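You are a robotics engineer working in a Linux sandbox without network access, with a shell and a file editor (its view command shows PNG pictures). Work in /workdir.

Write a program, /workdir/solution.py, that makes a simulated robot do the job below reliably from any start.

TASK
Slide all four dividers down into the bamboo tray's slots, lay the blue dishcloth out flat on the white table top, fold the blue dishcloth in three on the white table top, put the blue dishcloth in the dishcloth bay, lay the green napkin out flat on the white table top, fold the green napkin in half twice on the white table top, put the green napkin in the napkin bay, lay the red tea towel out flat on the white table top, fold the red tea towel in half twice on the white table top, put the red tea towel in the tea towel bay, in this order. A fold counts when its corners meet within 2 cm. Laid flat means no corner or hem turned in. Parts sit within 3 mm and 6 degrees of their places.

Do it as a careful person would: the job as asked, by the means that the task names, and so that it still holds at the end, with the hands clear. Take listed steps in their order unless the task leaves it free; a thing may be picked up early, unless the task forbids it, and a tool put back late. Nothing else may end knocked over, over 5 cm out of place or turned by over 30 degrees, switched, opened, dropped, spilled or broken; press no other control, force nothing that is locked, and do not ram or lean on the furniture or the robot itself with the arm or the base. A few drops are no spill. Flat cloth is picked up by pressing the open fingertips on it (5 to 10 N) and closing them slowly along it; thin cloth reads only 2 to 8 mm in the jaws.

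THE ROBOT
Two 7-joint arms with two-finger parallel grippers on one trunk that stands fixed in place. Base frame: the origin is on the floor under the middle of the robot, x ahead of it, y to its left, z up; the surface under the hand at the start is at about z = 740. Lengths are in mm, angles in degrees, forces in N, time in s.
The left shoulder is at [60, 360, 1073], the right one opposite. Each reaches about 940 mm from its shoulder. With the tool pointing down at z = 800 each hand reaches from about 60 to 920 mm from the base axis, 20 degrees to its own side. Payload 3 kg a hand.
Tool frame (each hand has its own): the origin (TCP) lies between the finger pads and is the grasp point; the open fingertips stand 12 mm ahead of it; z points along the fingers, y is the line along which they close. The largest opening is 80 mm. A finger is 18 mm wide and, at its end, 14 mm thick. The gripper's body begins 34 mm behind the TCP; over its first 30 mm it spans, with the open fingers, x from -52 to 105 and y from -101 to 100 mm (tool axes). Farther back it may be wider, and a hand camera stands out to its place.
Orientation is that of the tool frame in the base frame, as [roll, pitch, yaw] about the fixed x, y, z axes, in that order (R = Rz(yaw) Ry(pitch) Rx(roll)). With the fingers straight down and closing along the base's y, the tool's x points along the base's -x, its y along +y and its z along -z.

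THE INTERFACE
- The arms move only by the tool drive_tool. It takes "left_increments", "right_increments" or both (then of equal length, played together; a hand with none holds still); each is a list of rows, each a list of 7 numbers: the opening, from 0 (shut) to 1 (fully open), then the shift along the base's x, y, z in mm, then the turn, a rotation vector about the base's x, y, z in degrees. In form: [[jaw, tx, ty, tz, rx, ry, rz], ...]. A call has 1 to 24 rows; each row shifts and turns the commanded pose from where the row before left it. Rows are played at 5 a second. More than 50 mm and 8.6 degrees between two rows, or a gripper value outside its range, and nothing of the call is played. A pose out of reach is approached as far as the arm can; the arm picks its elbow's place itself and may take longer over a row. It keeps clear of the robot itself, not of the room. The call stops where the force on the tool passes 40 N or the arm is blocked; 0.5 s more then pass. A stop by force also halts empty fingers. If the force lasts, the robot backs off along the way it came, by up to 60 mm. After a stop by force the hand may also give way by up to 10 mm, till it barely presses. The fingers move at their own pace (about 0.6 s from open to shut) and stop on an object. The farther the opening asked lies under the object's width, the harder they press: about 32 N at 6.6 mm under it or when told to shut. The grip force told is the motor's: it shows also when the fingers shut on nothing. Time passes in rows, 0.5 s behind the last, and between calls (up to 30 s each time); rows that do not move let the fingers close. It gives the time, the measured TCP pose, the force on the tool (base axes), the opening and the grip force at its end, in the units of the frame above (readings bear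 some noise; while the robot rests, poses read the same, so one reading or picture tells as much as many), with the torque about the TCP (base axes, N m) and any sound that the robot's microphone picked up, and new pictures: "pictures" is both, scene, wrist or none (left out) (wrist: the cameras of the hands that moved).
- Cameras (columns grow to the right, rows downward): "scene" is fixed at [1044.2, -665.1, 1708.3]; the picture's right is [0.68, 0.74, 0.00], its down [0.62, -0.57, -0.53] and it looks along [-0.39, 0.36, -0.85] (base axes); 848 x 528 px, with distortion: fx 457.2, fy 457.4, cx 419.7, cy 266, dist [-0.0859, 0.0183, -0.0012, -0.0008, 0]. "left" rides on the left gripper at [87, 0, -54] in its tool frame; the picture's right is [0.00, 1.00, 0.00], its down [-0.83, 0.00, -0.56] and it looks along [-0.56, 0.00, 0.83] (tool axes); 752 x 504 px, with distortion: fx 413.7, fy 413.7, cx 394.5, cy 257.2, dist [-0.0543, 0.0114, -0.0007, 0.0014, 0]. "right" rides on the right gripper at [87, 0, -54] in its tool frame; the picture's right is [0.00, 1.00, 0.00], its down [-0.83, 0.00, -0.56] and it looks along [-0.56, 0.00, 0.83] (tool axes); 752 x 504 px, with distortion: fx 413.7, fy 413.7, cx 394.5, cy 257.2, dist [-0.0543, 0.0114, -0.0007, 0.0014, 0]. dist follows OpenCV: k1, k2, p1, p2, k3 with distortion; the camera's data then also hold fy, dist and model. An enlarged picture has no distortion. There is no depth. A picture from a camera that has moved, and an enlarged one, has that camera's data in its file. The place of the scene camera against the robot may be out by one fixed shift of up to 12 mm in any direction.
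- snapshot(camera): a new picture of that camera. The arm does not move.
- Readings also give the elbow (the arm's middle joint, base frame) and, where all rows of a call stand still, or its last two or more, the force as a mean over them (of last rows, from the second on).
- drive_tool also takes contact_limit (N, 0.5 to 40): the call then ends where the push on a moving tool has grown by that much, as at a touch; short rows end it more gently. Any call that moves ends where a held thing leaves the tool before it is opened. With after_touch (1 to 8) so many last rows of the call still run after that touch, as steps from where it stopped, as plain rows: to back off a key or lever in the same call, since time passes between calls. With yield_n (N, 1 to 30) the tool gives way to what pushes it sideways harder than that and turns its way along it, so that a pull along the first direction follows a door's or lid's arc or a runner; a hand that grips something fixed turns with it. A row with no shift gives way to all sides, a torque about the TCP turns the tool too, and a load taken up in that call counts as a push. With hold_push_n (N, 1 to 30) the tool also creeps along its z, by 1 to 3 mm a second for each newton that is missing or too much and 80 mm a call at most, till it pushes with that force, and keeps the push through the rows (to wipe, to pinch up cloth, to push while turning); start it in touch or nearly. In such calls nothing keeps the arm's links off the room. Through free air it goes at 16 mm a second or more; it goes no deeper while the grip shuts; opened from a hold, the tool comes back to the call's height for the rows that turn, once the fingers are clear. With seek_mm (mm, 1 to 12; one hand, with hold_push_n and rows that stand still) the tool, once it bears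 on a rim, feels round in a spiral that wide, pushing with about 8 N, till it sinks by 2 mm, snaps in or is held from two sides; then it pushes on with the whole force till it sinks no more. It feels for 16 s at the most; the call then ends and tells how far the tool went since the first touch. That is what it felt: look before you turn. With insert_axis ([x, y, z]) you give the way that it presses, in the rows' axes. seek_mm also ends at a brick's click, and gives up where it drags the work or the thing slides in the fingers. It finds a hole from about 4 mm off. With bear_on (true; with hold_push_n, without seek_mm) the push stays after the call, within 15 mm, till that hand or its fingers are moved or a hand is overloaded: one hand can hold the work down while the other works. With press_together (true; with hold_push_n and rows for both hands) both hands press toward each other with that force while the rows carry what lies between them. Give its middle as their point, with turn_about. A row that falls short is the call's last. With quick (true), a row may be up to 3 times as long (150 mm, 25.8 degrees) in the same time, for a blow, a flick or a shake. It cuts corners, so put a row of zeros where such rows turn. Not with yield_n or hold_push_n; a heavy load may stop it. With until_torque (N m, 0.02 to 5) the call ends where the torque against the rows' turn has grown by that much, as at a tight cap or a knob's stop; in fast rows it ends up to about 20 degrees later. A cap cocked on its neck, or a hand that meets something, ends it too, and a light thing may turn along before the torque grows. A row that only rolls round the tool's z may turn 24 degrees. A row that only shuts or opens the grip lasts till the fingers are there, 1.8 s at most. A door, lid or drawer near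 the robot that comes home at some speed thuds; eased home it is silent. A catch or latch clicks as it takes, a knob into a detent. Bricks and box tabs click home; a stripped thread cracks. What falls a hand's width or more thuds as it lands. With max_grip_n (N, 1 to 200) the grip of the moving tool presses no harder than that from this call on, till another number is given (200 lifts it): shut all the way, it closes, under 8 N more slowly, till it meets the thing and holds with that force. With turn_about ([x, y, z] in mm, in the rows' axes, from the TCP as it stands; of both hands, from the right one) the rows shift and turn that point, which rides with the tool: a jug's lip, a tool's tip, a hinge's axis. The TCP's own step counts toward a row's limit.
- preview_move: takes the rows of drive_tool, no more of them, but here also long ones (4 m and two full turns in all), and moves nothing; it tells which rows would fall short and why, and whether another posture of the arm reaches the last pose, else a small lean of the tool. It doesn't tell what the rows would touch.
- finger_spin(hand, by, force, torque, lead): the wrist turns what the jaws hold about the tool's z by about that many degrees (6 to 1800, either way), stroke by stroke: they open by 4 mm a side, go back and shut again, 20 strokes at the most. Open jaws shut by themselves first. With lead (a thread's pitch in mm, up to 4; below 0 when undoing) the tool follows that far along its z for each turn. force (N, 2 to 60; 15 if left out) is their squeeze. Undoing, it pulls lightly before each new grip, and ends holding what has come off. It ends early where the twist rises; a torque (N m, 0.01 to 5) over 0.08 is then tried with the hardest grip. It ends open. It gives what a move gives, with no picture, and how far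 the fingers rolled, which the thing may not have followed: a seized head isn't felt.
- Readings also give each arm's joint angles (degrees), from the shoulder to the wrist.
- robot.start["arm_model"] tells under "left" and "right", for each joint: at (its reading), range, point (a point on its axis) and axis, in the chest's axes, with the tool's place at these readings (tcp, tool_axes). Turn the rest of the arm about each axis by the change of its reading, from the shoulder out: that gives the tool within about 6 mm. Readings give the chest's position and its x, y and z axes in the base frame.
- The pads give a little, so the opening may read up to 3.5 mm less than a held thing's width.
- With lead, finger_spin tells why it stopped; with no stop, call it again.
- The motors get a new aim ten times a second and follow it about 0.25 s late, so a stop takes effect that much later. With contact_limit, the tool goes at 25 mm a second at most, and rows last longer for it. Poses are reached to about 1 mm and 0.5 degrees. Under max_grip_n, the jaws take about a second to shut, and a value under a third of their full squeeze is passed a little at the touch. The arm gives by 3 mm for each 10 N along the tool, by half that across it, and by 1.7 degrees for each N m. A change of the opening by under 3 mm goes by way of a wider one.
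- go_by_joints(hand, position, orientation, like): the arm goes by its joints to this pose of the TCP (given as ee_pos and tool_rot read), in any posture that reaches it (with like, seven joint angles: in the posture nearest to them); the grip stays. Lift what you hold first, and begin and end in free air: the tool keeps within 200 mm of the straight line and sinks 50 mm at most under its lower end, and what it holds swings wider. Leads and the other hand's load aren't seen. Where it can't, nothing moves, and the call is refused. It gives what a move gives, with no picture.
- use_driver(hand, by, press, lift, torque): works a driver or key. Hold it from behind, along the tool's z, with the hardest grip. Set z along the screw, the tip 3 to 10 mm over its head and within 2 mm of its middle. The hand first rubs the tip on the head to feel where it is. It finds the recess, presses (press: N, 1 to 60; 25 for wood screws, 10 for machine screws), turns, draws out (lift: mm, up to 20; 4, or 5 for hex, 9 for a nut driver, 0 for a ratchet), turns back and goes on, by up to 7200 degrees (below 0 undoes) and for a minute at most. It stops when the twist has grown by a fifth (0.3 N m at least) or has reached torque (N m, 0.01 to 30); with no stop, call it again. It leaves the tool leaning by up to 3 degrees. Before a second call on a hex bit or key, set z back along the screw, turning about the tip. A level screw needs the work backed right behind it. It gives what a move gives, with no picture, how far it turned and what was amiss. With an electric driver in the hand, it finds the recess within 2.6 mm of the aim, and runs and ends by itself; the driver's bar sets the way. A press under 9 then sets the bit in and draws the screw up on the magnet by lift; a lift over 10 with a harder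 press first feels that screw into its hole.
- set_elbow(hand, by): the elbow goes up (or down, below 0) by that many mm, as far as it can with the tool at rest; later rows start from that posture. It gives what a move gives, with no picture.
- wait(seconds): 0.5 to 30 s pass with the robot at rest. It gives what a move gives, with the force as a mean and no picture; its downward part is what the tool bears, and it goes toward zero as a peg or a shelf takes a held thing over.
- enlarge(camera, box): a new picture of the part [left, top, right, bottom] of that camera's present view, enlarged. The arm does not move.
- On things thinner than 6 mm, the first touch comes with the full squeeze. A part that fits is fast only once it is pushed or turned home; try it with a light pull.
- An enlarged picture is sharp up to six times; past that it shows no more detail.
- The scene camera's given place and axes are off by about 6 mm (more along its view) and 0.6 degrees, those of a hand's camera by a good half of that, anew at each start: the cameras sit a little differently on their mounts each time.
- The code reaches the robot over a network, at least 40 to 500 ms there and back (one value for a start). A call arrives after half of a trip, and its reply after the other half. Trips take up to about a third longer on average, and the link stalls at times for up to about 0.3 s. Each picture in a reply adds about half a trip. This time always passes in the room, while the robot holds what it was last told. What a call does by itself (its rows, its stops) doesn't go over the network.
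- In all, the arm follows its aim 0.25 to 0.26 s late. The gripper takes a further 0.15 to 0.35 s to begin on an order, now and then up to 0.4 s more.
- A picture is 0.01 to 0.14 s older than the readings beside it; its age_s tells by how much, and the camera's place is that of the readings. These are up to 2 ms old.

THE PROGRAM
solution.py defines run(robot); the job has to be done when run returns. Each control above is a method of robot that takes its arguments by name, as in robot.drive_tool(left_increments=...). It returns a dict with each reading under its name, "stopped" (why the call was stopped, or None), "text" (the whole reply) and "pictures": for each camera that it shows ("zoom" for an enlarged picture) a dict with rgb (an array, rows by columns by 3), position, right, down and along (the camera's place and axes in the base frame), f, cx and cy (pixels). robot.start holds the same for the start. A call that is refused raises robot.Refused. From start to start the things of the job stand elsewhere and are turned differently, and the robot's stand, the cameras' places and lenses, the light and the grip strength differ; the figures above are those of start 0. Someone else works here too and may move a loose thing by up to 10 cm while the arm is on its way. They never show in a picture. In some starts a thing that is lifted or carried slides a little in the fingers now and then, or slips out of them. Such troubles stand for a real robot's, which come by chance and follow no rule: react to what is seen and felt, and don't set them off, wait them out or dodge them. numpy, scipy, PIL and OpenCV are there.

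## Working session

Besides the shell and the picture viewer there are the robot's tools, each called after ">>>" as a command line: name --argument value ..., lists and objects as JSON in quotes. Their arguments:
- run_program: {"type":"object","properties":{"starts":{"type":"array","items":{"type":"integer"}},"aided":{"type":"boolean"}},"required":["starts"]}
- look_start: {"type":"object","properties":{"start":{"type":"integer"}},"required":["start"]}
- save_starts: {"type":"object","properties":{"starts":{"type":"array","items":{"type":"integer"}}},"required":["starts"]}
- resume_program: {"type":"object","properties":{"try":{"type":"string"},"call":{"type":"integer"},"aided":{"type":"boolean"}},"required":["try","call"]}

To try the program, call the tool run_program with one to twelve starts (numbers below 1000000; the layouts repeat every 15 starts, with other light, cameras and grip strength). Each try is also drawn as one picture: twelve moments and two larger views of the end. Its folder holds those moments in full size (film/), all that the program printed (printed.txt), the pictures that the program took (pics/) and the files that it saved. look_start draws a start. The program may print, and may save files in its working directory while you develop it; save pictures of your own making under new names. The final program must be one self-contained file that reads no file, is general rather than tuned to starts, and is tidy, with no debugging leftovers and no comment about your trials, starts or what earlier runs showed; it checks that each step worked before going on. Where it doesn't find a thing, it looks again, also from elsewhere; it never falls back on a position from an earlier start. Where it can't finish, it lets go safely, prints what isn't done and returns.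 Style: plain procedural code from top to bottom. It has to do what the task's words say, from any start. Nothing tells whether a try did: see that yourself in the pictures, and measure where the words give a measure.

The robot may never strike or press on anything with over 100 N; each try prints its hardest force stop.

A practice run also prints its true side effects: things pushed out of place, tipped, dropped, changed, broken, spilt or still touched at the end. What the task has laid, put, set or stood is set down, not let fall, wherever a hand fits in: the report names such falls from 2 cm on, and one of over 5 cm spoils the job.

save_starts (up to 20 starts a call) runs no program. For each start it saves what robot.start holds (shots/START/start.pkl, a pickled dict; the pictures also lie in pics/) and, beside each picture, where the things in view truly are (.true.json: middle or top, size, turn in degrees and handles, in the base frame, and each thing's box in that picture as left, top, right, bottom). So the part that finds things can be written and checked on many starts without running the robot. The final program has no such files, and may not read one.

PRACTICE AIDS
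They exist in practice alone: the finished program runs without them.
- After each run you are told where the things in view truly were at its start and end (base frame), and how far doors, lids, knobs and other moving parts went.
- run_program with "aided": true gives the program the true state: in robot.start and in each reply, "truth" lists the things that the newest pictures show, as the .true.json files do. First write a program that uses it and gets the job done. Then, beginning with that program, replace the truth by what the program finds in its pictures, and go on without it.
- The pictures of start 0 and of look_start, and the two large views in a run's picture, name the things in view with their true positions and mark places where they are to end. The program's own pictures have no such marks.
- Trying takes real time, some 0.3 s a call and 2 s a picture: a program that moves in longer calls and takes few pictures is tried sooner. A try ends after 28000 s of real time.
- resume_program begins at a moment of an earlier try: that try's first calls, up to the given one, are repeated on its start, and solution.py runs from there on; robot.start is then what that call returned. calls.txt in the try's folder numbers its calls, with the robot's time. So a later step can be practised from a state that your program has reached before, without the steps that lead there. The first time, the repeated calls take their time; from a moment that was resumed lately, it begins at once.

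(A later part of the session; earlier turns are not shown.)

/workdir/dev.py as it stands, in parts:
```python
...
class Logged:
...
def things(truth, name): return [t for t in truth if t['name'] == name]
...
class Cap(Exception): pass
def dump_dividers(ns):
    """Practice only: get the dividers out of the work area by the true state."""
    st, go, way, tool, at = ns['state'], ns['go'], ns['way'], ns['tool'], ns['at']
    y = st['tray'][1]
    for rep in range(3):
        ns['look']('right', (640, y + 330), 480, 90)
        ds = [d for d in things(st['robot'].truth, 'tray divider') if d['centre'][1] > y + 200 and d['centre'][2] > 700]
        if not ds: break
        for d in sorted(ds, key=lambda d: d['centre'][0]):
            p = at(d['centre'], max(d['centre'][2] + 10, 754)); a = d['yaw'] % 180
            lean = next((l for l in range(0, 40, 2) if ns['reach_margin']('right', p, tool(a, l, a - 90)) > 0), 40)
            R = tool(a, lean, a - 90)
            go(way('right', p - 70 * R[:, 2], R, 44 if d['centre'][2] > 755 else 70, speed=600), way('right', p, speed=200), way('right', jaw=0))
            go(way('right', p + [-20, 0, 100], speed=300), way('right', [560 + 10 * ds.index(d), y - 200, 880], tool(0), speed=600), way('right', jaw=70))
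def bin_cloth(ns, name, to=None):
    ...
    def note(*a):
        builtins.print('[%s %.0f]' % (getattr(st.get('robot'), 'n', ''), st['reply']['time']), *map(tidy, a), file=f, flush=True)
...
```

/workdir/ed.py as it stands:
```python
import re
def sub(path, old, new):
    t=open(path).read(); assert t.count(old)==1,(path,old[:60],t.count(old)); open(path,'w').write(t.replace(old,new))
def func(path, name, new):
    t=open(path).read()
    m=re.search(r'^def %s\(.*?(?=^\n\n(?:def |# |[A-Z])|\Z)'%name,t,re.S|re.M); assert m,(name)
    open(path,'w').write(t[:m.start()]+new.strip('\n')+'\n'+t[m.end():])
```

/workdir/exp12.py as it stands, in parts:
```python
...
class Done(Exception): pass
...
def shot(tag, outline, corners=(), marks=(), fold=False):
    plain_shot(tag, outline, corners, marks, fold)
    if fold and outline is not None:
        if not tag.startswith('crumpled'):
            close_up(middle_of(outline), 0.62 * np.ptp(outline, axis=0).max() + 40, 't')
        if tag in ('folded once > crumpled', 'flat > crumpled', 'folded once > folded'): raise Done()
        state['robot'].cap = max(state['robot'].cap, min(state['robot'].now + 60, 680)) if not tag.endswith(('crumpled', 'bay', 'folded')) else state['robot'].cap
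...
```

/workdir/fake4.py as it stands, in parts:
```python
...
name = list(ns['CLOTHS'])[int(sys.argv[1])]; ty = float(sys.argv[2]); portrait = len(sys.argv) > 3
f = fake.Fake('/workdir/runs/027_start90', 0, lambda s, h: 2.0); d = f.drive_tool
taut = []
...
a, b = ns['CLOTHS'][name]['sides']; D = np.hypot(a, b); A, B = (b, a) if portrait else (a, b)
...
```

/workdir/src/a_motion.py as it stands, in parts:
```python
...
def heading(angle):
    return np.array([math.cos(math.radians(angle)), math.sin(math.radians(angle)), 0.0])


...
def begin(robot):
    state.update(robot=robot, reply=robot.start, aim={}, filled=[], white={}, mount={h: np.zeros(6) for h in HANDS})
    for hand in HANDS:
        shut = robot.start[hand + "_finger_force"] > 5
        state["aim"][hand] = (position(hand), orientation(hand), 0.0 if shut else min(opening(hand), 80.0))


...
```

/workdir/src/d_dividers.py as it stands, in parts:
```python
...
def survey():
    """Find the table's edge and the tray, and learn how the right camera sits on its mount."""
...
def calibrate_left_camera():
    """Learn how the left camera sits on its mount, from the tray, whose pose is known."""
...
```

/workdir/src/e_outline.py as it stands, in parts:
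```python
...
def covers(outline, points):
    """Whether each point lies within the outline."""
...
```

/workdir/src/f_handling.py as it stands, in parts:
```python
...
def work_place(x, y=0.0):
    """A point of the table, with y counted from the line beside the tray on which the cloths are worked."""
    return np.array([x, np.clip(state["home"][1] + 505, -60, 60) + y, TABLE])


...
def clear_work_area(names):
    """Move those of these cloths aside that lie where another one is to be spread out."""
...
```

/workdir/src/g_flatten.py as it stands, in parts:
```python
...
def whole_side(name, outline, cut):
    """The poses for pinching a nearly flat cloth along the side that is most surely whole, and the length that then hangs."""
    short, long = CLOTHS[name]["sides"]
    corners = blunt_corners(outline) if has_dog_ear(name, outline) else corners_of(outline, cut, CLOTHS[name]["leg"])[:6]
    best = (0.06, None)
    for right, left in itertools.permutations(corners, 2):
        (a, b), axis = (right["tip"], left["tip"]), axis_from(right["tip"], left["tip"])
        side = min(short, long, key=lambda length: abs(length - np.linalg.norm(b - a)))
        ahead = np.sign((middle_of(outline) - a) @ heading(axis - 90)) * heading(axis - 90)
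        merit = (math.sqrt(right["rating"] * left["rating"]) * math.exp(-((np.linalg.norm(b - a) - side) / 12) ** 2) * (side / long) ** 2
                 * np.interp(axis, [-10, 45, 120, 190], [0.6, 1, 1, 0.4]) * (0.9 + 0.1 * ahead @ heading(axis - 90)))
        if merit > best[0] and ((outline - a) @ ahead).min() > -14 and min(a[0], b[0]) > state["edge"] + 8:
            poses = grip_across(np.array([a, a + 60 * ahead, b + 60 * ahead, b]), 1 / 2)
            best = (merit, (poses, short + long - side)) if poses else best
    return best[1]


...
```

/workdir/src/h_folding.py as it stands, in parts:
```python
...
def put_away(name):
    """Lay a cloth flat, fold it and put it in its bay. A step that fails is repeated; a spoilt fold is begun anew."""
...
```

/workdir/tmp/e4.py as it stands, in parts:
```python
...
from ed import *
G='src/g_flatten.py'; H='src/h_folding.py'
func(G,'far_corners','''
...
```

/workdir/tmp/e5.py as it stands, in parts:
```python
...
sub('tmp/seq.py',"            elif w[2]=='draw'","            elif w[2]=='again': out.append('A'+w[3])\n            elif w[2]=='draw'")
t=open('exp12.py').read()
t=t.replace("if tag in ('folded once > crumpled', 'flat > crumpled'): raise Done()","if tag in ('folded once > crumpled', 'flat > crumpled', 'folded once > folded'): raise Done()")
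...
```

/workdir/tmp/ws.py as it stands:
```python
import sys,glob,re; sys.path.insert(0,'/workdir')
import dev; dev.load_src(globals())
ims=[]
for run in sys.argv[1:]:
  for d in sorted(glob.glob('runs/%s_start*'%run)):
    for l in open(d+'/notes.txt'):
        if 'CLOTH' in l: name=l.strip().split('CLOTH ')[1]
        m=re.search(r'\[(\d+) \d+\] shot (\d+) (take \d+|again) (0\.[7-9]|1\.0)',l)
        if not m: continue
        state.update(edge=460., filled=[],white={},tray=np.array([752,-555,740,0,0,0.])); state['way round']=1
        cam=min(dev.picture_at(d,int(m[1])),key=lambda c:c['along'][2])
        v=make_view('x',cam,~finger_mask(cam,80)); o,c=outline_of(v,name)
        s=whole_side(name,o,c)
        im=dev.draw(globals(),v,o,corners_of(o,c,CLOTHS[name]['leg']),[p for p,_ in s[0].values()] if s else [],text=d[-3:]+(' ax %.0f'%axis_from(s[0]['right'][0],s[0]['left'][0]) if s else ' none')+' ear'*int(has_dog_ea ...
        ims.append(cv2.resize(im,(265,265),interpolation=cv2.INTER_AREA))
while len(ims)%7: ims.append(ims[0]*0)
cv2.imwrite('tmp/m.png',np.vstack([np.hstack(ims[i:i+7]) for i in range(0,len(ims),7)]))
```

View /workdir/tmp/m.png

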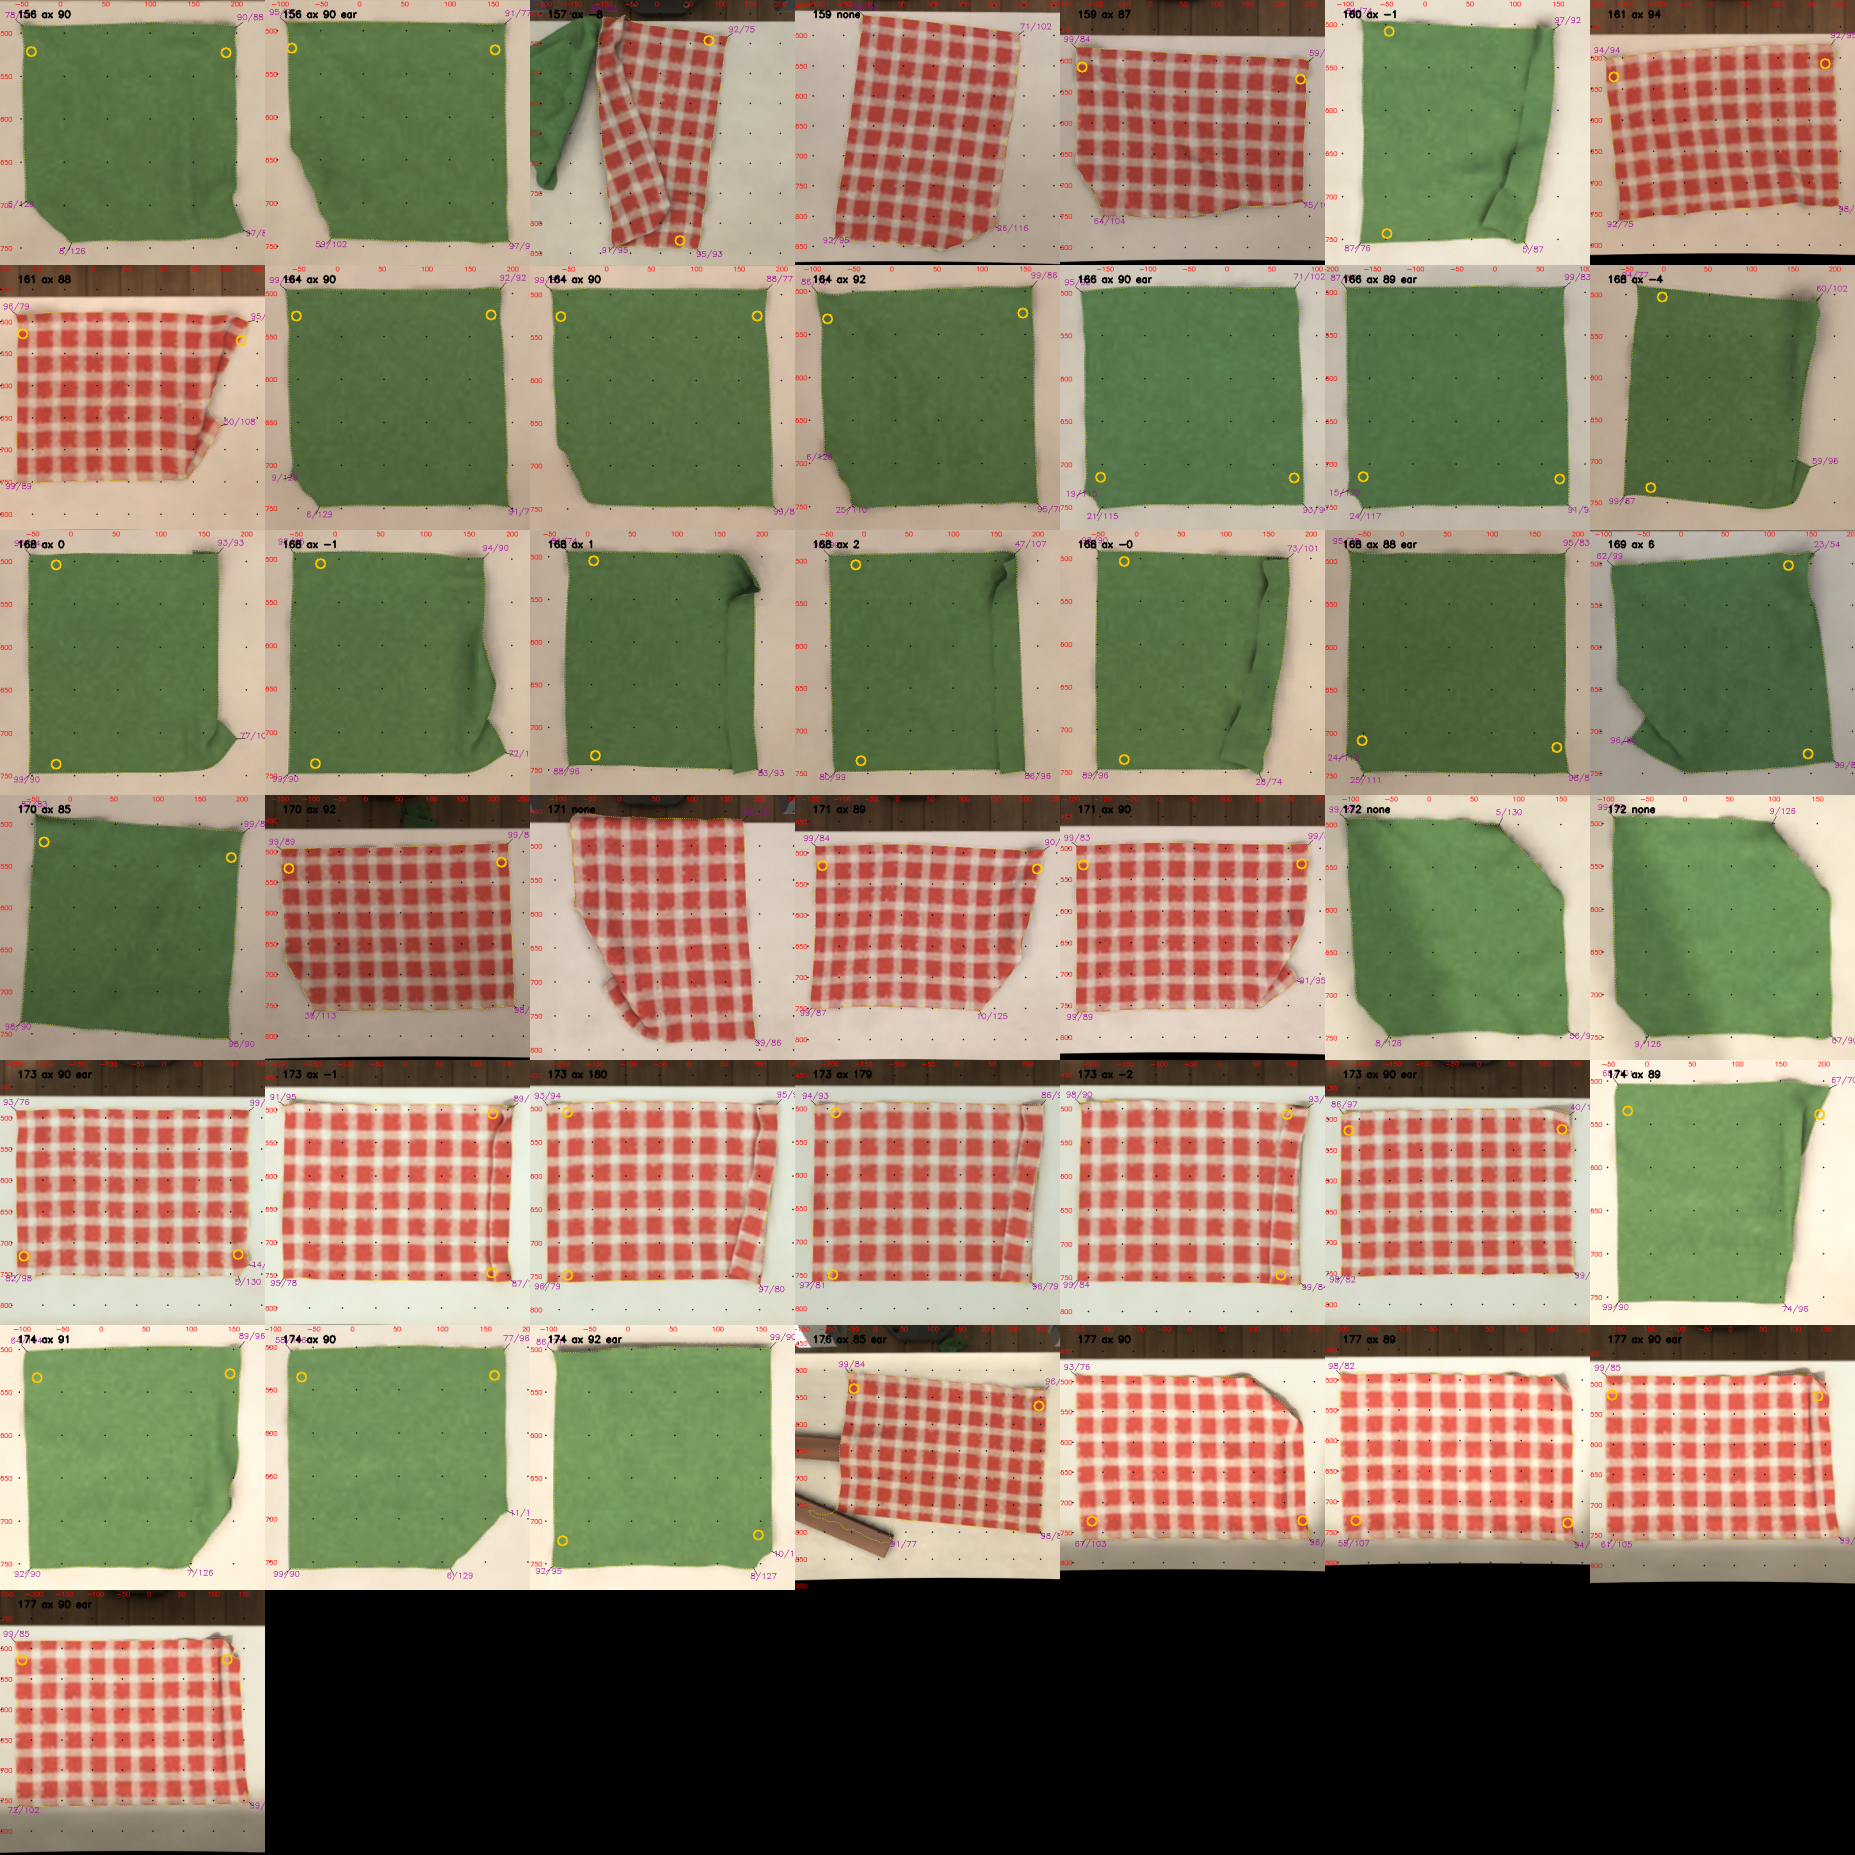

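```bash
cd /workdir; python3 - <<'E'
from ed import *
g='src/g_flatten.py'
sub(g,'''        if merit > best[0] and ((outline - a) @ ahead).min() > -14 and min(a[0], b[0]) > state["edge"] + 8:
''','''        square = ((outline - a) @ ahead).min() > -14 and covers(outline, [a + 11 * heading(axis), b - 11 * heading(axis)] + 55 * ahead).all()
        if merit > best[0] and square and min(a[0], b[0]) > state["edge"] + 8:
''')
t=open('exp12.py').read()
t=t.replace("if tag in ('folded once > crumpled', 'flat > crumpled', 'folded once > folded'): raise Done()","if tag == 'folded once > folded': raise Done()")
t=t.replace("680","770")
t=t[:t.index('def run')]+'''plain_lay = lay_out_flat
def lay_out_flat(name, near, layered):
    return plain_lay(name, work_place(650) if state.get('refold') else near, layered or bool(state.get('refold')))
def run(robot):
    robot = dev.Logged(robot); begin(robot)
    k = state['k'] = int(os.getcwd().split('start')[-1])
    names = list(CLOTHS); name = names[1 + k % 2]
    state['watched'] = (); state['close ups'] = True
    state['lift'] = (30, 22)[k // 2 % 2]; state['inset'] = (1, 5, 1)[k // 4 % 3]
    try:
        survey(); state['home'] = state['tray'].copy()
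        dev.dump_dividers(globals())
        calibrate_left_camera()
        dev.bin_cloth(globals(), names[0])
        clear_work_area([names[2 - k % 2]])
        robot.cap = 680
        note('CLOTH', name)
        for _ in range(9):
            try:
                note('RESULT', name, put_away(name)); break
            except Done:
                state['refold'] = True
                if robot.now > 600: break
    except dev.Cap:
        note('CAPPED')
    except Exception:
        note(traceback.format_exc())
'''
open('exp13.py','w').write(t)
E
sed -i 's/lambda s, h: 2.0/lambda s, h: 3.2/' fake4.py; python3 fake4.py 1 -505 | tail -9 | cut -c1-200;  python3 fake4.py 2 -555 | tail -9 | cut -c1-200; python3 tmp/ws.py 037 038; grep -n "divider" runs/038_start176/*.txt | head; sed -n 9,28p runs/038_start176/calls.log | cut -c1-330
```

```text
[ 0] down [[3.2, [0, 0, 7.0]], [3.2, [0, 0, 7.0]]] 
[ 0] shot 8 flat > folded once area 31245 at [665.  20.] [125. 250. 125. 250.] [0.6 0.8]
[ 0] pinch {'left': [50, 762.2, 3.2]}
[ 0] ridge 30 [3.2, 3.2] [ 0.1  0.  30. ] [-0.  0. 20.] None
[ 0] down [[3.2, [0, 0, 7.0]], [3.2, [0, 0, 7.0]]] 
[ 0] shot 9 folded once > folded area 15621 at [607.5   0. ] [125. 125. 125. 125.] [0.6 0.8]
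[ 0] pushed 761.0 3.2 None
[ 0] shot 10 folded > in its bay area 15621 at [ 725. -505.] [125. 125. 125. 125.] [0.6 0.8]
in its bay [683.6, -505.0, 1046.4] [ 752. -505.  740.    0.    0.    0.]
[ 0] down [[3.2, [0, 0, 7.0]], [3.2, [0, 0, 7.0]]] 
[ 0] shot 8 flat > folded once area 48095 at [665. -30.] [130. 370. 130. 370.] [0.6 0.8]
[ 0] pinch {'left': [50, 762.1, 3.2]}
[ 0] ridge 30 [3.2, 3.2] [-0.  0. 30.] [-0.  0. 20.] None
[ 0] down [[3.2, [0, 0, 7.0]], [3.2, [0, 0, 7.0]]] 
[ 0] shot 9 folded once > folded area 24046 at [577.5 -50. ] [185. 130. 185. 130.] [0.6 0.8]
[ 0] pushed 761.0 3.2 None
[ 0] shot 10 folded > in its bay area 24046 at [ 735. -555.] [130. 185. 130. 185.] [0.6 0.8]
in its bay [693.6, -555.0, 1046.4] [ 585. -555.  740.    0.    0.    0.]
9 real 40 sim 19.8 drive_tool rows 7 {'pictures': 'wrist', 'quick': True} | r [752.1, -392.0, 1066.9] [180.0, -34.4, -90.4] f [0.2, -0.5, -0.1] w 80.1 j [26, 31, -26, 83, -23, 72, -79]
10 real 44 sim 21.6 drive_tool rows 2 {'pictures': 'wrist', 'quick': True} | r [673.4, -243.8, 1069.7] [179.9, -34.4, -90.0] f [-0.6, 0.0, 0.2] w 80.1 j [38, 21, -21, 94, -26, 79, -65]
11 real 48 sim 24.0 drive_tool rows 4 {'pictures': 'wrist', 'quick': True} | r [668.0, -558.3, 1061.8] [-179.9, -34.3, -89.9] f [-0.7, 0.7, 0.7] w 80.1 j [20, 16, -33, 107, -30, 56, -85]
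12 real 53 sim 26.5 drive_tool rows 5 {'pictures': 'wrist', 'quick': True} | r [598.9, -506.8, 989.2] [-180.0, -0.3, -130.2] f [-0.2, 0.3, -0.6] w 80.1 j [14, 8, -30, 122, 5, 51, -69]
13 real 56 sim 28.0 drive_tool rows 4 {'pictures': 'wrist', 'quick': True} | r [596.2, -454.5, 1043.1] [-179.8, -14.2, 179.8] f [-0.3, -0.3, 0.0] w 80.1 j [20, 10, -31, 109, 3, 76, -12]
14 real 61 sim 30.8 drive_tool rows 8 {'pictures': 'wrist', 'quick': True} | r [643.2, -84.1, 1128.5] [179.5, -34.2, -89.4] f [0.2, 0.5, -0.2] w 80.1 j [43, 30, -12, 70, -23, 99, -59]
15 real 66 sim 33.7 drive_tool rows 6 {'quick': True} | r [555.2, -124.0, 769.5] [-179.9, -0.1, -74.2] f [0.1, -0.3, 0.7] w 11.6 j [28, 32, -2, 126, 3, 23, -82]
16 real 70 sim 36.9 drive_tool rows 10 {'quick': True} | r [572.6, -658.2, 874.6] [179.9, 0.2, -180.0] f [-0.3, 0.3, -0.6] w 70.0 j [1, 28, -32, 117, 22, 41, -45] || heard: thud
17 real 73 sim 39.2 drive_tool rows 9 {'quick': True} | r [639.1, -94.6, 795.1] [-179.7, -0.3, -90.4] f [0.7, -0.9, 1.0] w 0.0 j [30, 39, -5, 107, 5, 35, -68] || stops so far: 1, the hardest at 40 N / stopped in row 9 (right hand): the force on the tool passed its limit at 40 N (the readings are from after the stop); the command
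18 real 76 sim 42.1 drive_tool rows 9 {'quick': True} | r [587.0, -662.0, 882.8] [179.7, -0.3, 179.7] f [-0.2, 0.8, 0.2] w 69.6 j [0, 29, -32, 114, 22, 44, -44] || stops so far: 1, the hardest at 40 N
19 real 80 sim 45.6 drive_tool rows 9 {'quick': True} | r [678.5, -102.1, 768.7] [-179.8, 0.1, -89.7] f [-1.1, -0.1, -0.6] w 0.0 j [27, 46, -5, 97, 6, 37, -71] || stops so far: 1, the hardest at 40 N
20 real 83 sim 48.6 drive_tool rows 9 {'quick': True} | r [576.8, -658.4, 874.6] [-180.0, -0.2, 179.8] f [-0.5, 0.1, -0.4] w 69.9 j [1, 28, -32, 116, 22, 42, -44] || stops so far: 1, the hardest at 40 N
21 real 87 sim 52.3 drive_tool rows 10 {'quick': True} | r [759.9, -124.8, 773.2] [-180.0, 0.4, -69.1] f [0.1, 0.5, 0.6] w 11.7 j [20, 57, -2, 75, 3, 48, -94] || stops so far: 1, the hardest at 40 N
22 real 92 sim 55.5 drive_tool rows 10 {'quick': True} | r [564.4, -652.7, 875.1] [179.8, -0.2, 179.9] f [-0.4, 0.4, 0.2] w 69.8 j [1, 26, -32, 119, 21, 40, -44] || stops so far: 1, the hardest at 40 N
23 real 96 sim 57.8 drive_tool rows 8 {'pictures': 'wrist', 'quick': True} | r [638.1, -89.7, 1127.2] [179.7, -34.1, -89.6] f [0.3, -0.2, -0.1] w 78.9 j [45, 28, -15, 73, -22, 97, -59] || stops so far: 1, the hardest at 40 N
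24 real 98 sim 59.7 drive_tool rows 6 {'quick': True} | r [609.8, -89.2, 764.5] [-179.9, -0.5, -91.1] f [0.0, -0.5, 0.2] w 29.9 j [31, 40, -4, 111, 4, 30, -65] || stops so far: 2, the hardest at 40 N / stopped in row 6 (right hand): the force on the tool passed its limit at 40 N (the readings are from after the stop); the comman
25 real 100 sim 62.7 drive_tool rows 9 {'quick': True} | r [575.7, -652.9, 873.6] [179.9, 0.1, -180.0] f [-0.1, 0.3, -1.0] w 69.7 j [1, 27, -31, 117, 21, 41, -44] || stops so far: 2, the hardest at 40 N
26 real 104 sim 65.8 drive_tool rows 9 {'quick': True} | r [655.5, -109.8, 764.2] [-179.8, 0.2, -90.6] f [-1.0, 1.7, 10.7] w 0.0 j [27, 44, -4, 103, 5, 33, -70] || stops so far: 2, the hardest at 40 N
27 real 106 sim 68.8 drive_tool rows 9 {'quick': True} | r [556.9, -661.0, 879.0] [180.0, -0.4, 179.4] f [-0.6, 0.1, -0.3] w 70.7 j [0, 25, -31, 120, 19, 40, -44] || stops so far: 2, the hardest at 40 N
28 real 111 sim 71.8 drive_tool rows 8 {'pictures': 'wrist', 'quick': True} | r [647.2, -88.0, 1126.3] [179.8, -34.0, -89.9] f [-0.2, 0.7, 0.4] w 78.4 j [44, 30, -14, 70, -22, 98, -59] || stops so far: 2, the hardest at 40 N
```

```bash
cd /workdir; python3 - <<'E'
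from ed import *
sub('dev.py','''    for rep in range(3):
        ns['look']('right', (640, y + 330), 480, 90)
        ds = [d for d in things(st['robot'].truth, 'tray divider') if d['centre'][1] > y + 200''','''    for rep in range(7):
        ns['look']('right', (640, y + 330), 480, 90)
        ds = [d for d in things(st['robot'].truth, 'tray divider') if d['centre'][1] > y + 200''')
sub('dev.py','''            go(way('right', p - 70 * R[:, 2], R, 44 if d['centre'][2] > 755 else 70, speed=600), way('right', p, speed=200), way('right', jaw=0))
''','''            go(way('right', p - 70 * R[:, 2], R, 36 if d['centre'][2] > 755 else 56, speed=600), way('right', p - 50 * R[:, 2], rows=2), way('right', p, speed=150), way('right', jaw=0))
            if st['reply']['stopped'] or ns['opening']('right') < 5:
                go(way('right', jaw=50), way('right', p + [0, 0, 100])); break
''')
E
cp exp13.py solution.py
```

```text
(no output)
```

>>> run_program --starts '[180,181,182,183,184,185,186,187,188,189,190,191]' --aided true

```text
start 180: the program ran to its end; ended at 735 s after 301 calls; force stops 4, the hardest at 48 N; side effects: none; picture: runs/039_start180/film.png
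truly, at the start (base frame, mm): tray divider middle [514.0, -163.0, 760.0], turned -85.0 degrees; tray divider middle [582.0, -229.0, 760.0], turned -83.0 degrees; tray divider middle [654.0, -225.0, 760.0], turned -91.0 degrees; tray divider middle [829.0, -235.0, 760.0], turned 128.0 degrees; blue dishcloth middle [560.0, 104.0, 755.0]; white table top top [820.0, -200.0, 740.0], turned -90.0 degrees; dishcloth bay top [575.0, -555.0, 745.0], turned -90.0 degrees; green napkin middle [815.0, 99.0, 756.0]; napkin bay top [725.0, -555.0, 745.0], turned -90.0 degrees; red tea towel middle [696.0, 326.0, 766.0]; tea towel bay top [902.0, -555.0, 745.0], turned -90.0 degrees
truly, at the end (base frame, mm): tray divider middle [552.0, -793.0, 746.0], turned 170.0 degrees; tray divider middle [569.0, -762.0, 753.0], turned 170.0 degrees; tray divider middle [569.0, -738.0, 770.0], turned 176.0 degrees; tray divider middle [590.0, -741.0, 757.0], turned -5.0 degrees; blue dishcloth middle [546.0, -822.0, 775.0]; white table top top [820.0, -200.0, 740.0], turned -90.0 degrees; dishcloth bay top [576.0, -555.0, 745.0], turned -90.0 degrees; green napkin middle [503.0, -49.0, 745.0]; napkin bay top [726.0, -555.0, 745.0], turned -90.0 degrees; red tea towel middle [696.0, 326.0, 766.0]; tea towel bay top [902.0, -555.0, 745.0], turned -90.0 degrees

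start 181: the program ran to its end; ended at 731 s after 278 calls; force stops 0; side effects: wl towel is still touched; picture: runs/039_start181/film.png
truly, at the start (base frame, mm): tray divider middle [525.0, -196.0, 760.0], turned 85.0 degrees; tray divider middle [595.0, -228.0, 760.0], turned -86.0 degrees; tray divider middle [659.0, -128.0, 760.0], turned -90.0 degrees; tray divider middle [874.0, -220.0, 760.0], turned 86.0 degrees; blue dishcloth middle [569.0, 85.0, 755.0]; white table top top [820.0, -200.0, 740.0], turned -90.0 degrees; dishcloth bay top [575.0, -555.0, 745.0], turned -90.0 degrees; green napkin middle [833.0, 88.0, 758.0]; napkin bay top [725.0, -555.0, 745.0], turned -90.0 degrees; red tea towel middle [669.0, 342.0, 758.0]; tea towel bay top [902.0, -555.0, 745.0], turned -90.0 degrees
truly, at the end (base frame, mm): tray divider middle [516.0, -742.0, 746.0], turned -179.0 degrees; tray divider middle [573.0, -789.0, 758.0], turned 178.0 degrees; tray divider middle [588.0, -735.0, 758.0], turned 0.0 degrees; blue dishcloth middle [570.0, -801.0, 783.0]; white table top top [820.0, -200.0, 740.0], turned -90.0 degrees; dishcloth bay top [576.0, -555.0, 745.0], turned -90.0 degrees; green napkin middle [725.0, 178.0, 748.0]; napkin bay top [726.0, -555.0, 745.0], turned -90.0 degrees; red tea towel middle [650.0, -61.0, 744.0]; tea towel bay top [902.0, -555.0, 745.0], turned -90.0 degrees

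start 182: the program ran to its end; ended at 682 s after 242 calls; force stops 1, the hardest at 40 N; side effects: wl napkin is still touched; picture: runs/039_start182/film.png
truly, at the start (base frame, mm): tray divider middle [552.0, -233.0, 760.0], turned -100.0 degrees; tray divider middle [643.0, -226.0, 760.0], turned -91.0 degrees; tray divider middle [706.0, -232.0, 760.0], turned -77.0 degrees; tray divider middle [844.0, -189.0, 760.0], turned 68.0 degrees; blue dishcloth middle [557.0, 93.0, 754.0]; white table top top [820.0, -200.0, 740.0], turned -90.0 degrees; dishcloth bay top [575.0, -555.0, 745.0], turned -90.0 degrees; green napkin middle [814.0, 87.0, 755.0]; napkin bay top [725.0, -555.0, 745.0], turned -90.0 degrees; red tea towel middle [684.0, 306.0, 759.0]; tea towel bay top [902.0, -555.0, 745.0], turned -90.0 degrees
truly, at the end (base frame, mm): tray divider middle [561.0, -755.0, 760.0], turned 180.0 degrees; tray divider middle [569.0, -754.0, 801.0], turned 179.0 degrees; tray divider middle [584.0, -790.0, 746.0], turned 177.0 degrees; tray divider middle [575.0, -806.0, 758.0], turned -7.0 degrees; blue dishcloth middle [559.0, -828.0, 769.0]; white table top top [820.0, -200.0, 740.0], turned -90.0 degrees; green napkin middle [739.0, -32.0, 744.0]; napkin bay top [725.0, -555.0, 745.0], turned -90.0 degrees; red tea towel middle [684.0, 306.0, 759.0]; tea towel bay top [902.0, -555.0, 745.0], turned -90.0 degrees; bamboo drawer tray middle [752.0, -555.0, 763.0], turned -90.0 degrees

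start 183: the program ran to its end; ended at 732 s after 279 calls; force stops 1, the hardest at 40 N; side effects: none; picture: runs/039_start183/film.png
truly, at the start (base frame, mm): tray divider middle [541.0, -120.0, 760.0], turned -78.0 degrees; tray divider middle [614.0, -92.0, 760.0], turned -92.0 degrees; tray divider middle [669.0, -19.0, 760.0], turned 87.0 degrees; tray divider middle [838.0, -93.0, 760.0], turned -64.0 degrees; blue dishcloth middle [570.0, 202.0, 756.0]; white table top top [820.0, -100.0, 740.0], turned -90.0 degrees; dishcloth bay top [575.0, -455.0, 745.0], turned -90.0 degrees; green napkin middle [791.0, 194.0, 757.0]; napkin bay top [725.0, -455.0, 745.0], turned -90.0 degrees; red tea towel middle [697.0, 456.0, 760.0]; tea towel bay top [902.0, -455.0, 745.0], turned -90.0 degrees; bamboo drawer tray middle [752.0, -455.0, 763.0], turned -90.0 degrees
truly, at the end (base frame, mm): tray divider middle [558.0, -678.0, 746.0], turned 180.0 degrees; tray divider middle [568.0, -722.0, 760.0], turned 177.0 degrees; tray divider middle [572.0, -762.0, 746.0], turned -7.0 degrees; tray divider middle [588.0, -644.0, 752.0], turned 180.0 degrees; blue dishcloth middle [564.0, -702.0, 791.0]; white table top top [820.0, -100.0, 740.0], turned -90.0 degrees; dishcloth bay top [576.0, -455.0, 745.0], turned -90.0 degrees; green napkin middle [626.0, -64.0, 743.0]; napkin bay top [726.0, -455.0, 745.0], turned -90.0 degrees; red tea towel middle [656.0, 30.0, 745.0]; tea towel bay top [902.0, -455.0, 745.0], turned -90.0 degrees; bamboo drawer tray middle [752.0, -455.0, 763.0], turned -90.0 degrees

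start 184: the program ran to its end; ended at 681 s after 256 calls; force stops 1, the hardest at 40 N; side effects: wl napkin is still touched; picture: runs/039_start184/film.png
truly, at the start (base frame, mm): tray divider middle [543.0, -125.0, 760.0], turned 101.0 degrees; tray divider middle [653.0, -8.0, 760.0], turned -85.0 degrees; tray divider middle [880.0, -132.0, 760.0], turned 75.0 degrees; tray divider middle [764.0, -117.0, 760.0], turned -99.0 degrees; blue dishcloth middle [558.0, 220.0, 754.0]; white table top top [820.0, -100.0, 740.0], turned -90.0 degrees; dishcloth bay top [575.0, -455.0, 745.0], turned -90.0 degrees; green napkin middle [827.0, 188.0, 755.0]; napkin bay top [725.0, -455.0, 745.0], turned -90.0 degrees; red tea towel middle [676.0, 466.0, 760.0]; tea towel bay top [902.0, -455.0, 745.0], turned -90.0 degrees
truly, at the end (base frame, mm): tray divider middle [561.0, -673.0, 772.0], turned 178.0 degrees; tray divider middle [580.0, -636.0, 762.0], turned -1.0 degrees; blue dishcloth middle [574.0, -720.0, 782.0]; white table top top [820.0, -100.0, 740.0], turned -90.0 degrees; dishcloth bay top [576.0, -455.0, 745.0], turned -90.0 degrees; green napkin middle [695.0, 84.0, 959.0]; napkin bay top [726.0, -455.0, 745.0], turned -90.0 degrees; red tea towel middle [676.0, 466.0, 760.0]; tea towel bay top [902.0, -455.0, 745.0], turned -90.0 degrees

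start 185: the program ran to its end; ended at 683 s after 248 calls; force stops 3, the hardest at 40 N; side effects: wl divider2 on the floor; wl divider3 on the floor; picture: runs/039_start185/film.png
truly, at the start (base frame, mm): tray divider middle [511.0, -106.0, 760.0], turned -91.0 degrees; tray divider middle [818.0, -99.0, 760.0], turned 80.0 degrees; tray divider middle [674.0, -126.0, 760.0], turned -80.0 degrees; tray divider middle [758.0, -97.0, 760.0], turned -88.0 degrees; blue dishcloth middle [561.0, 207.0, 754.0]; white table top top [820.0, -100.0, 740.0], turned -90.0 degrees; dishcloth bay top [575.0, -455.0, 745.0], turned -90.0 degrees; green napkin middle [839.0, 221.0, 756.0]; napkin bay top [725.0, -455.0, 745.0], turned -90.0 degrees; red tea towel middle [704.0, 440.0, 760.0]; tea towel bay top [902.0, -455.0, 745.0], turned -90.0 degrees
truly, at the end (base frame, mm): tray divider middle [583.0, -632.0, 789.0], turned 0.0 degrees; tray divider middle [406.0, -1286.0, 6.0], turned -61.0 degrees; tray divider middle [426.0, -956.0, 6.0], turned -37.0 degrees; blue dishcloth middle [572.0, -721.0, 769.0]; white table top top [820.0, -100.0, 740.0], turned -90.0 degrees; dishcloth bay top [575.0, -455.0, 745.0], turned -90.0 degrees; green napkin middle [676.0, 448.0, 754.0]; napkin bay top [725.0, -455.0, 745.0], turned -90.0 degrees; red tea towel middle [547.0, 46.0, 740.0]; tea towel bay top [902.0, -455.0, 745.0], turned -90.0 degrees; bamboo drawer tray middle [752.0, -455.0, 763.0], turned -90.0 degrees

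start 186: the program ran to its end; ended at 682 s after 263 calls; force stops 6, the hardest at 40 N; side effects: wl napkin is still touched; picture: runs/039_start186/film.png
truly, at the start (base frame, mm): tray divider middle [546.0, -111.0, 760.0], turned -90.0 degrees; tray divider middle [592.0, -90.0, 760.0], turned -86.0 degrees; tray divider middle [672.0, -117.0, 760.0], turned 106.0 degrees; tray divider middle [787.0, -122.0, 760.0], turned 94.0 degrees; blue dishcloth middle [570.0, 202.0, 756.0]; white table top top [820.0, -100.0, 740.0], turned -90.0 degrees; dishcloth bay top [575.0, -455.0, 745.0], turned -90.0 degrees; green napkin middle [791.0, 194.0, 757.0]; napkin bay top [725.0, -455.0, 745.0], turned -90.0 degrees; red tea towel middle [682.0, 435.0, 761.0]; tea towel bay top [902.0, -455.0, 745.0], turned -90.0 degrees; bamboo drawer tray middle [752.0, -455.0, 763.0], turned -90.0 degrees
truly, at the end (base frame, mm): tray divider middle [562.0, -641.0, 746.0], turned 178.0 degrees; tray divider middle [552.0, -699.0, 746.0], turned 173.0 degrees; tray divider middle [586.0, -717.0, 758.0], turned 14.0 degrees; tray divider middle [584.0, -668.0, 765.0], turned 3.0 degrees; blue dishcloth middle [577.0, -719.0, 784.0]; white table top top [820.0, -100.0, 740.0], turned -90.0 degrees; dishcloth bay top [576.0, -455.0, 745.0], turned -90.0 degrees; green napkin middle [622.0, 289.0, 956.0]; napkin bay top [726.0, -455.0, 745.0], turned -90.0 degrees; red tea towel middle [682.0, 435.0, 761.0]; tea towel bay top [902.0, -455.0, 745.0], turned -90.0 degrees

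start 187: the program ran to its end; ended at 743 s after 258 calls; force stops 1, the hardest at 40 N; side effects: none; picture: runs/039_start187/film.png
truly, at the start (base frame, mm): tray divider middle [542.0, -163.0, 760.0], turned -100.0 degrees; tray divider middle [637.0, -81.0, 760.0], turned -93.0 degrees; tray divider middle [835.0, -141.0, 760.0], turned -89.0 degrees; tray divider middle [715.0, -115.0, 760.0], turned -91.0 degrees; blue dishcloth middle [554.0, 134.0, 755.0]; white table top top [820.0, -150.0, 740.0], turned -90.0 degrees; dishcloth bay top [575.0, -505.0, 745.0], turned -90.0 degrees; green napkin middle [803.0, 166.0, 759.0]; napkin bay top [725.0, -505.0, 745.0], turned -90.0 degrees; red tea towel middle [648.0, 387.0, 761.0]; tea towel bay top [902.0, -505.0, 745.0], turned -90.0 degrees
truly, at the end (base frame, mm): tray divider middle [558.0, -737.0, 746.0], turned -179.0 degrees; tray divider middle [565.0, -689.0, 746.0], turned -179.0 degrees; tray divider middle [585.0, -692.0, 770.0], turned -177.0 degrees; tray divider middle [591.0, -688.0, 758.0], turned 178.0 degrees; blue dishcloth middle [560.0, -763.0, 776.0]; white table top top [820.0, -150.0, 740.0], turned -90.0 degrees; dishcloth bay top [576.0, -505.0, 745.0], turned -90.0 degrees; green napkin middle [681.0, 458.0, 755.0]; napkin bay top [726.0, -505.0, 745.0], turned -90.0 degrees; red tea towel middle [654.0, -16.0, 744.0]; tea towel bay top [902.0, -505.0, 745.0], turned -90.0 degrees

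start 188: the program ran to its end; ended at 682 s after 279 calls; force stops 3, the hardest at 40 N; side effects: wl napkin is still touched; picture: runs/039_start188/film.png
truly, at the start (base frame, mm): tray divider middle [537.0, -195.0, 760.0], turned -102.0 degrees; tray divider middle [627.0, -202.0, 760.0], turned -96.0 degrees; tray divider middle [675.0, -210.0, 760.0], turned -90.0 degrees; tray divider middle [869.0, -225.0, 760.0], turned -109.0 degrees; blue dishcloth middle [570.0, 102.0, 756.0]; white table top top [820.0, -200.0, 740.0], turned -90.0 degrees; dishcloth bay top [575.0, -555.0, 745.0], turned -90.0 degrees; green napkin middle [791.0, 94.0, 757.0]; napkin bay top [725.0, -555.0, 745.0], turned -90.0 degrees; red tea towel middle [736.0, 334.0, 761.0]; tea towel bay top [902.0, -555.0, 745.0], turned -90.0 degrees; bamboo drawer tray middle [752.0, -555.0, 763.0], turned -90.0 degrees
truly, at the end (base frame, mm): blue dishcloth middle [590.0, -804.0, 775.0]; white table top top [820.0, -200.0, 740.0], turned -90.0 degrees; green napkin middle [673.0, -111.0, 761.0]; red tea towel middle [736.0, 334.0, 761.0]; tea towel bay top [902.0, -555.0, 745.0], turned -90.0 degrees; bamboo drawer tray middle [752.0, -555.0, 763.0], turned -90.0 degrees

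start 189: the program ran to its end; ended at 724 s after 286 calls; force stops 3, the hardest at 40 N; side effects: none; picture: runs/039_start189/film.png
truly, at the start (base frame, mm): tray divider middle [658.0, -6.0, 760.0], turned 97.0 degrees; tray divider middle [600.0, -85.0, 760.0], turned -89.0 degrees; tray divider middle [865.0, -127.0, 760.0], turned 106.0 degrees; tray divider middle [730.0, -85.0, 760.0], turned -93.0 degrees; blue dishcloth middle [555.0, 194.0, 754.0]; white table top top [820.0, -100.0, 740.0], turned -90.0 degrees; dishcloth bay top [575.0, -455.0, 745.0], turned -90.0 degrees; green napkin middle [791.0, 194.0, 757.0]; napkin bay top [725.0, -455.0, 745.0], turned -90.0 degrees; red tea towel middle [705.0, 430.0, 760.0]; tea towel bay top [902.0, -455.0, 745.0], turned -90.0 degrees
truly, at the end (base frame, mm): tray divider middle [559.0, -745.0, 746.0], turned 2.0 degrees; tray divider middle [573.0, -635.0, 746.0], turned 179.0 degrees; tray divider middle [587.0, -679.0, 758.0], turned 3.0 degrees; tray divider middle [586.0, -686.0, 746.0], turned 176.0 degrees; blue dishcloth middle [578.0, -695.0, 782.0]; white table top top [820.0, -100.0, 740.0], turned -90.0 degrees; dishcloth bay top [576.0, -454.0, 745.0], turned -90.0 degrees; green napkin middle [639.0, 215.0, 745.0]; napkin bay top [726.0, -454.0, 745.0], turned -90.0 degrees; red tea towel middle [658.0, 38.0, 744.0]; tea towel bay top [902.0, -455.0, 745.0], turned -90.0 degrees; bamboo drawer tray middle [752.0, -454.0, 763.0], turned -90.0 degrees

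start 190: the program ran to its end; ended at 683 s after 279 calls; force stops 3, the hardest at 40 N; side effects: none; picture: runs/039_start190/film.png
truly, at the start (base frame, mm): tray divider middle [531.0, -115.0, 760.0], turned 73.0 degrees; tray divider middle [626.0, -103.0, 760.0], turned -93.0 degrees; tray divider middle [681.0, -104.0, 760.0], turned -89.0 degrees; tray divider middle [745.0, -119.0, 760.0], turned 98.0 degrees; blue dishcloth middle [570.0, 202.0, 756.0]; white table top top [820.0, -100.0, 740.0], turned -90.0 degrees; dishcloth bay top [575.0, -455.0, 745.0], turned -90.0 degrees; green napkin middle [803.0, 169.0, 753.0]; napkin bay top [725.0, -455.0, 745.0], turned -90.0 degrees; red tea towel middle [734.0, 408.0, 758.0]; tea towel bay top [902.0, -455.0, 745.0], turned -90.0 degrees; bamboo drawer tray middle [752.0, -455.0, 763.0], turned -90.0 degrees
truly, at the end (base frame, mm): tray divider middle [564.0, -636.0, 746.0], turned -3.0 degrees; tray divider middle [571.0, -698.0, 746.0], turned 177.0 degrees; tray divider middle [581.0, -677.0, 758.0], turned 177.0 degrees; tray divider middle [590.0, -636.0, 758.0], turned -1.0 degrees; blue dishcloth middle [566.0, -714.0, 781.0]; white table top top [820.0, -100.0, 740.0], turned -90.0 degrees; dishcloth bay top [576.0, -454.0, 745.0], turned -90.0 degrees; green napkin middle [669.0, -21.0, 754.0]; napkin bay top [726.0, -455.0, 745.0], turned -90.0 degrees; red tea towel middle [734.0, 408.0, 758.0]; tea towel bay top [902.0, -455.0, 745.0], turned -90.0 degrees; bamboo drawer tray middle [752.0, -455.0, 763.0], turned -90.0 degrees

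start 191: the program ran to its end; ended at 681 s after 235 calls; force stops 10, the hardest at 40 N; side effects: wl towel is still touched; picture: runs/039_start191/film.png
truly, at the start (base frame, mm): tray divider middle [757.0, -124.0, 760.0], turned -69.0 degrees; tray divider middle [559.0, -124.0, 760.0], turned 106.0 degrees; tray divider middle [675.0, -110.0, 760.0], turned -90.0 degrees; tray divider middle [643.0, -96.0, 760.0], turned -91.0 degrees; blue dishcloth middle [570.0, 202.0, 756.0]; white table top top [820.0, -100.0, 740.0], turned -90.0 degrees; dishcloth bay top [575.0, -455.0, 745.0], turned -90.0 degrees; green napkin middle [791.0, 194.0, 757.0]; napkin bay top [725.0, -455.0, 745.0], turned -90.0 degrees; red tea towel middle [743.0, 432.0, 761.0]; tea towel bay top [902.0, -455.0, 745.0], turned -90.0 degrees
truly, at the end (base frame, mm): tray divider middle [856.0, -113.0, 746.0], turned -85.0 degrees; tray divider middle [566.0, -663.0, 760.0], turned -1.0 degrees; tray divider middle [813.0, -98.0, 746.0], turned -85.0 degrees; tray divider middle [771.0, -88.0, 746.0], turned -85.0 degrees; blue dishcloth middle [554.0, -748.0, 761.0]; white table top top [820.0, -100.0, 740.0], turned -90.0 degrees; dishcloth bay top [575.0, -455.0, 745.0], turned -90.0 degrees; green napkin middle [674.0, 477.0, 759.0]; napkin bay top [725.0, -455.0, 745.0], turned -90.0 degrees; red tea towel middle [596.0, 63.0, 769.0]; tea towel bay top [902.0, -455.0, 745.0], turned -90.0 degrees; bamboo drawer tray middle [752.0, -455.0, 763.0], turned -90.0 degrees
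```

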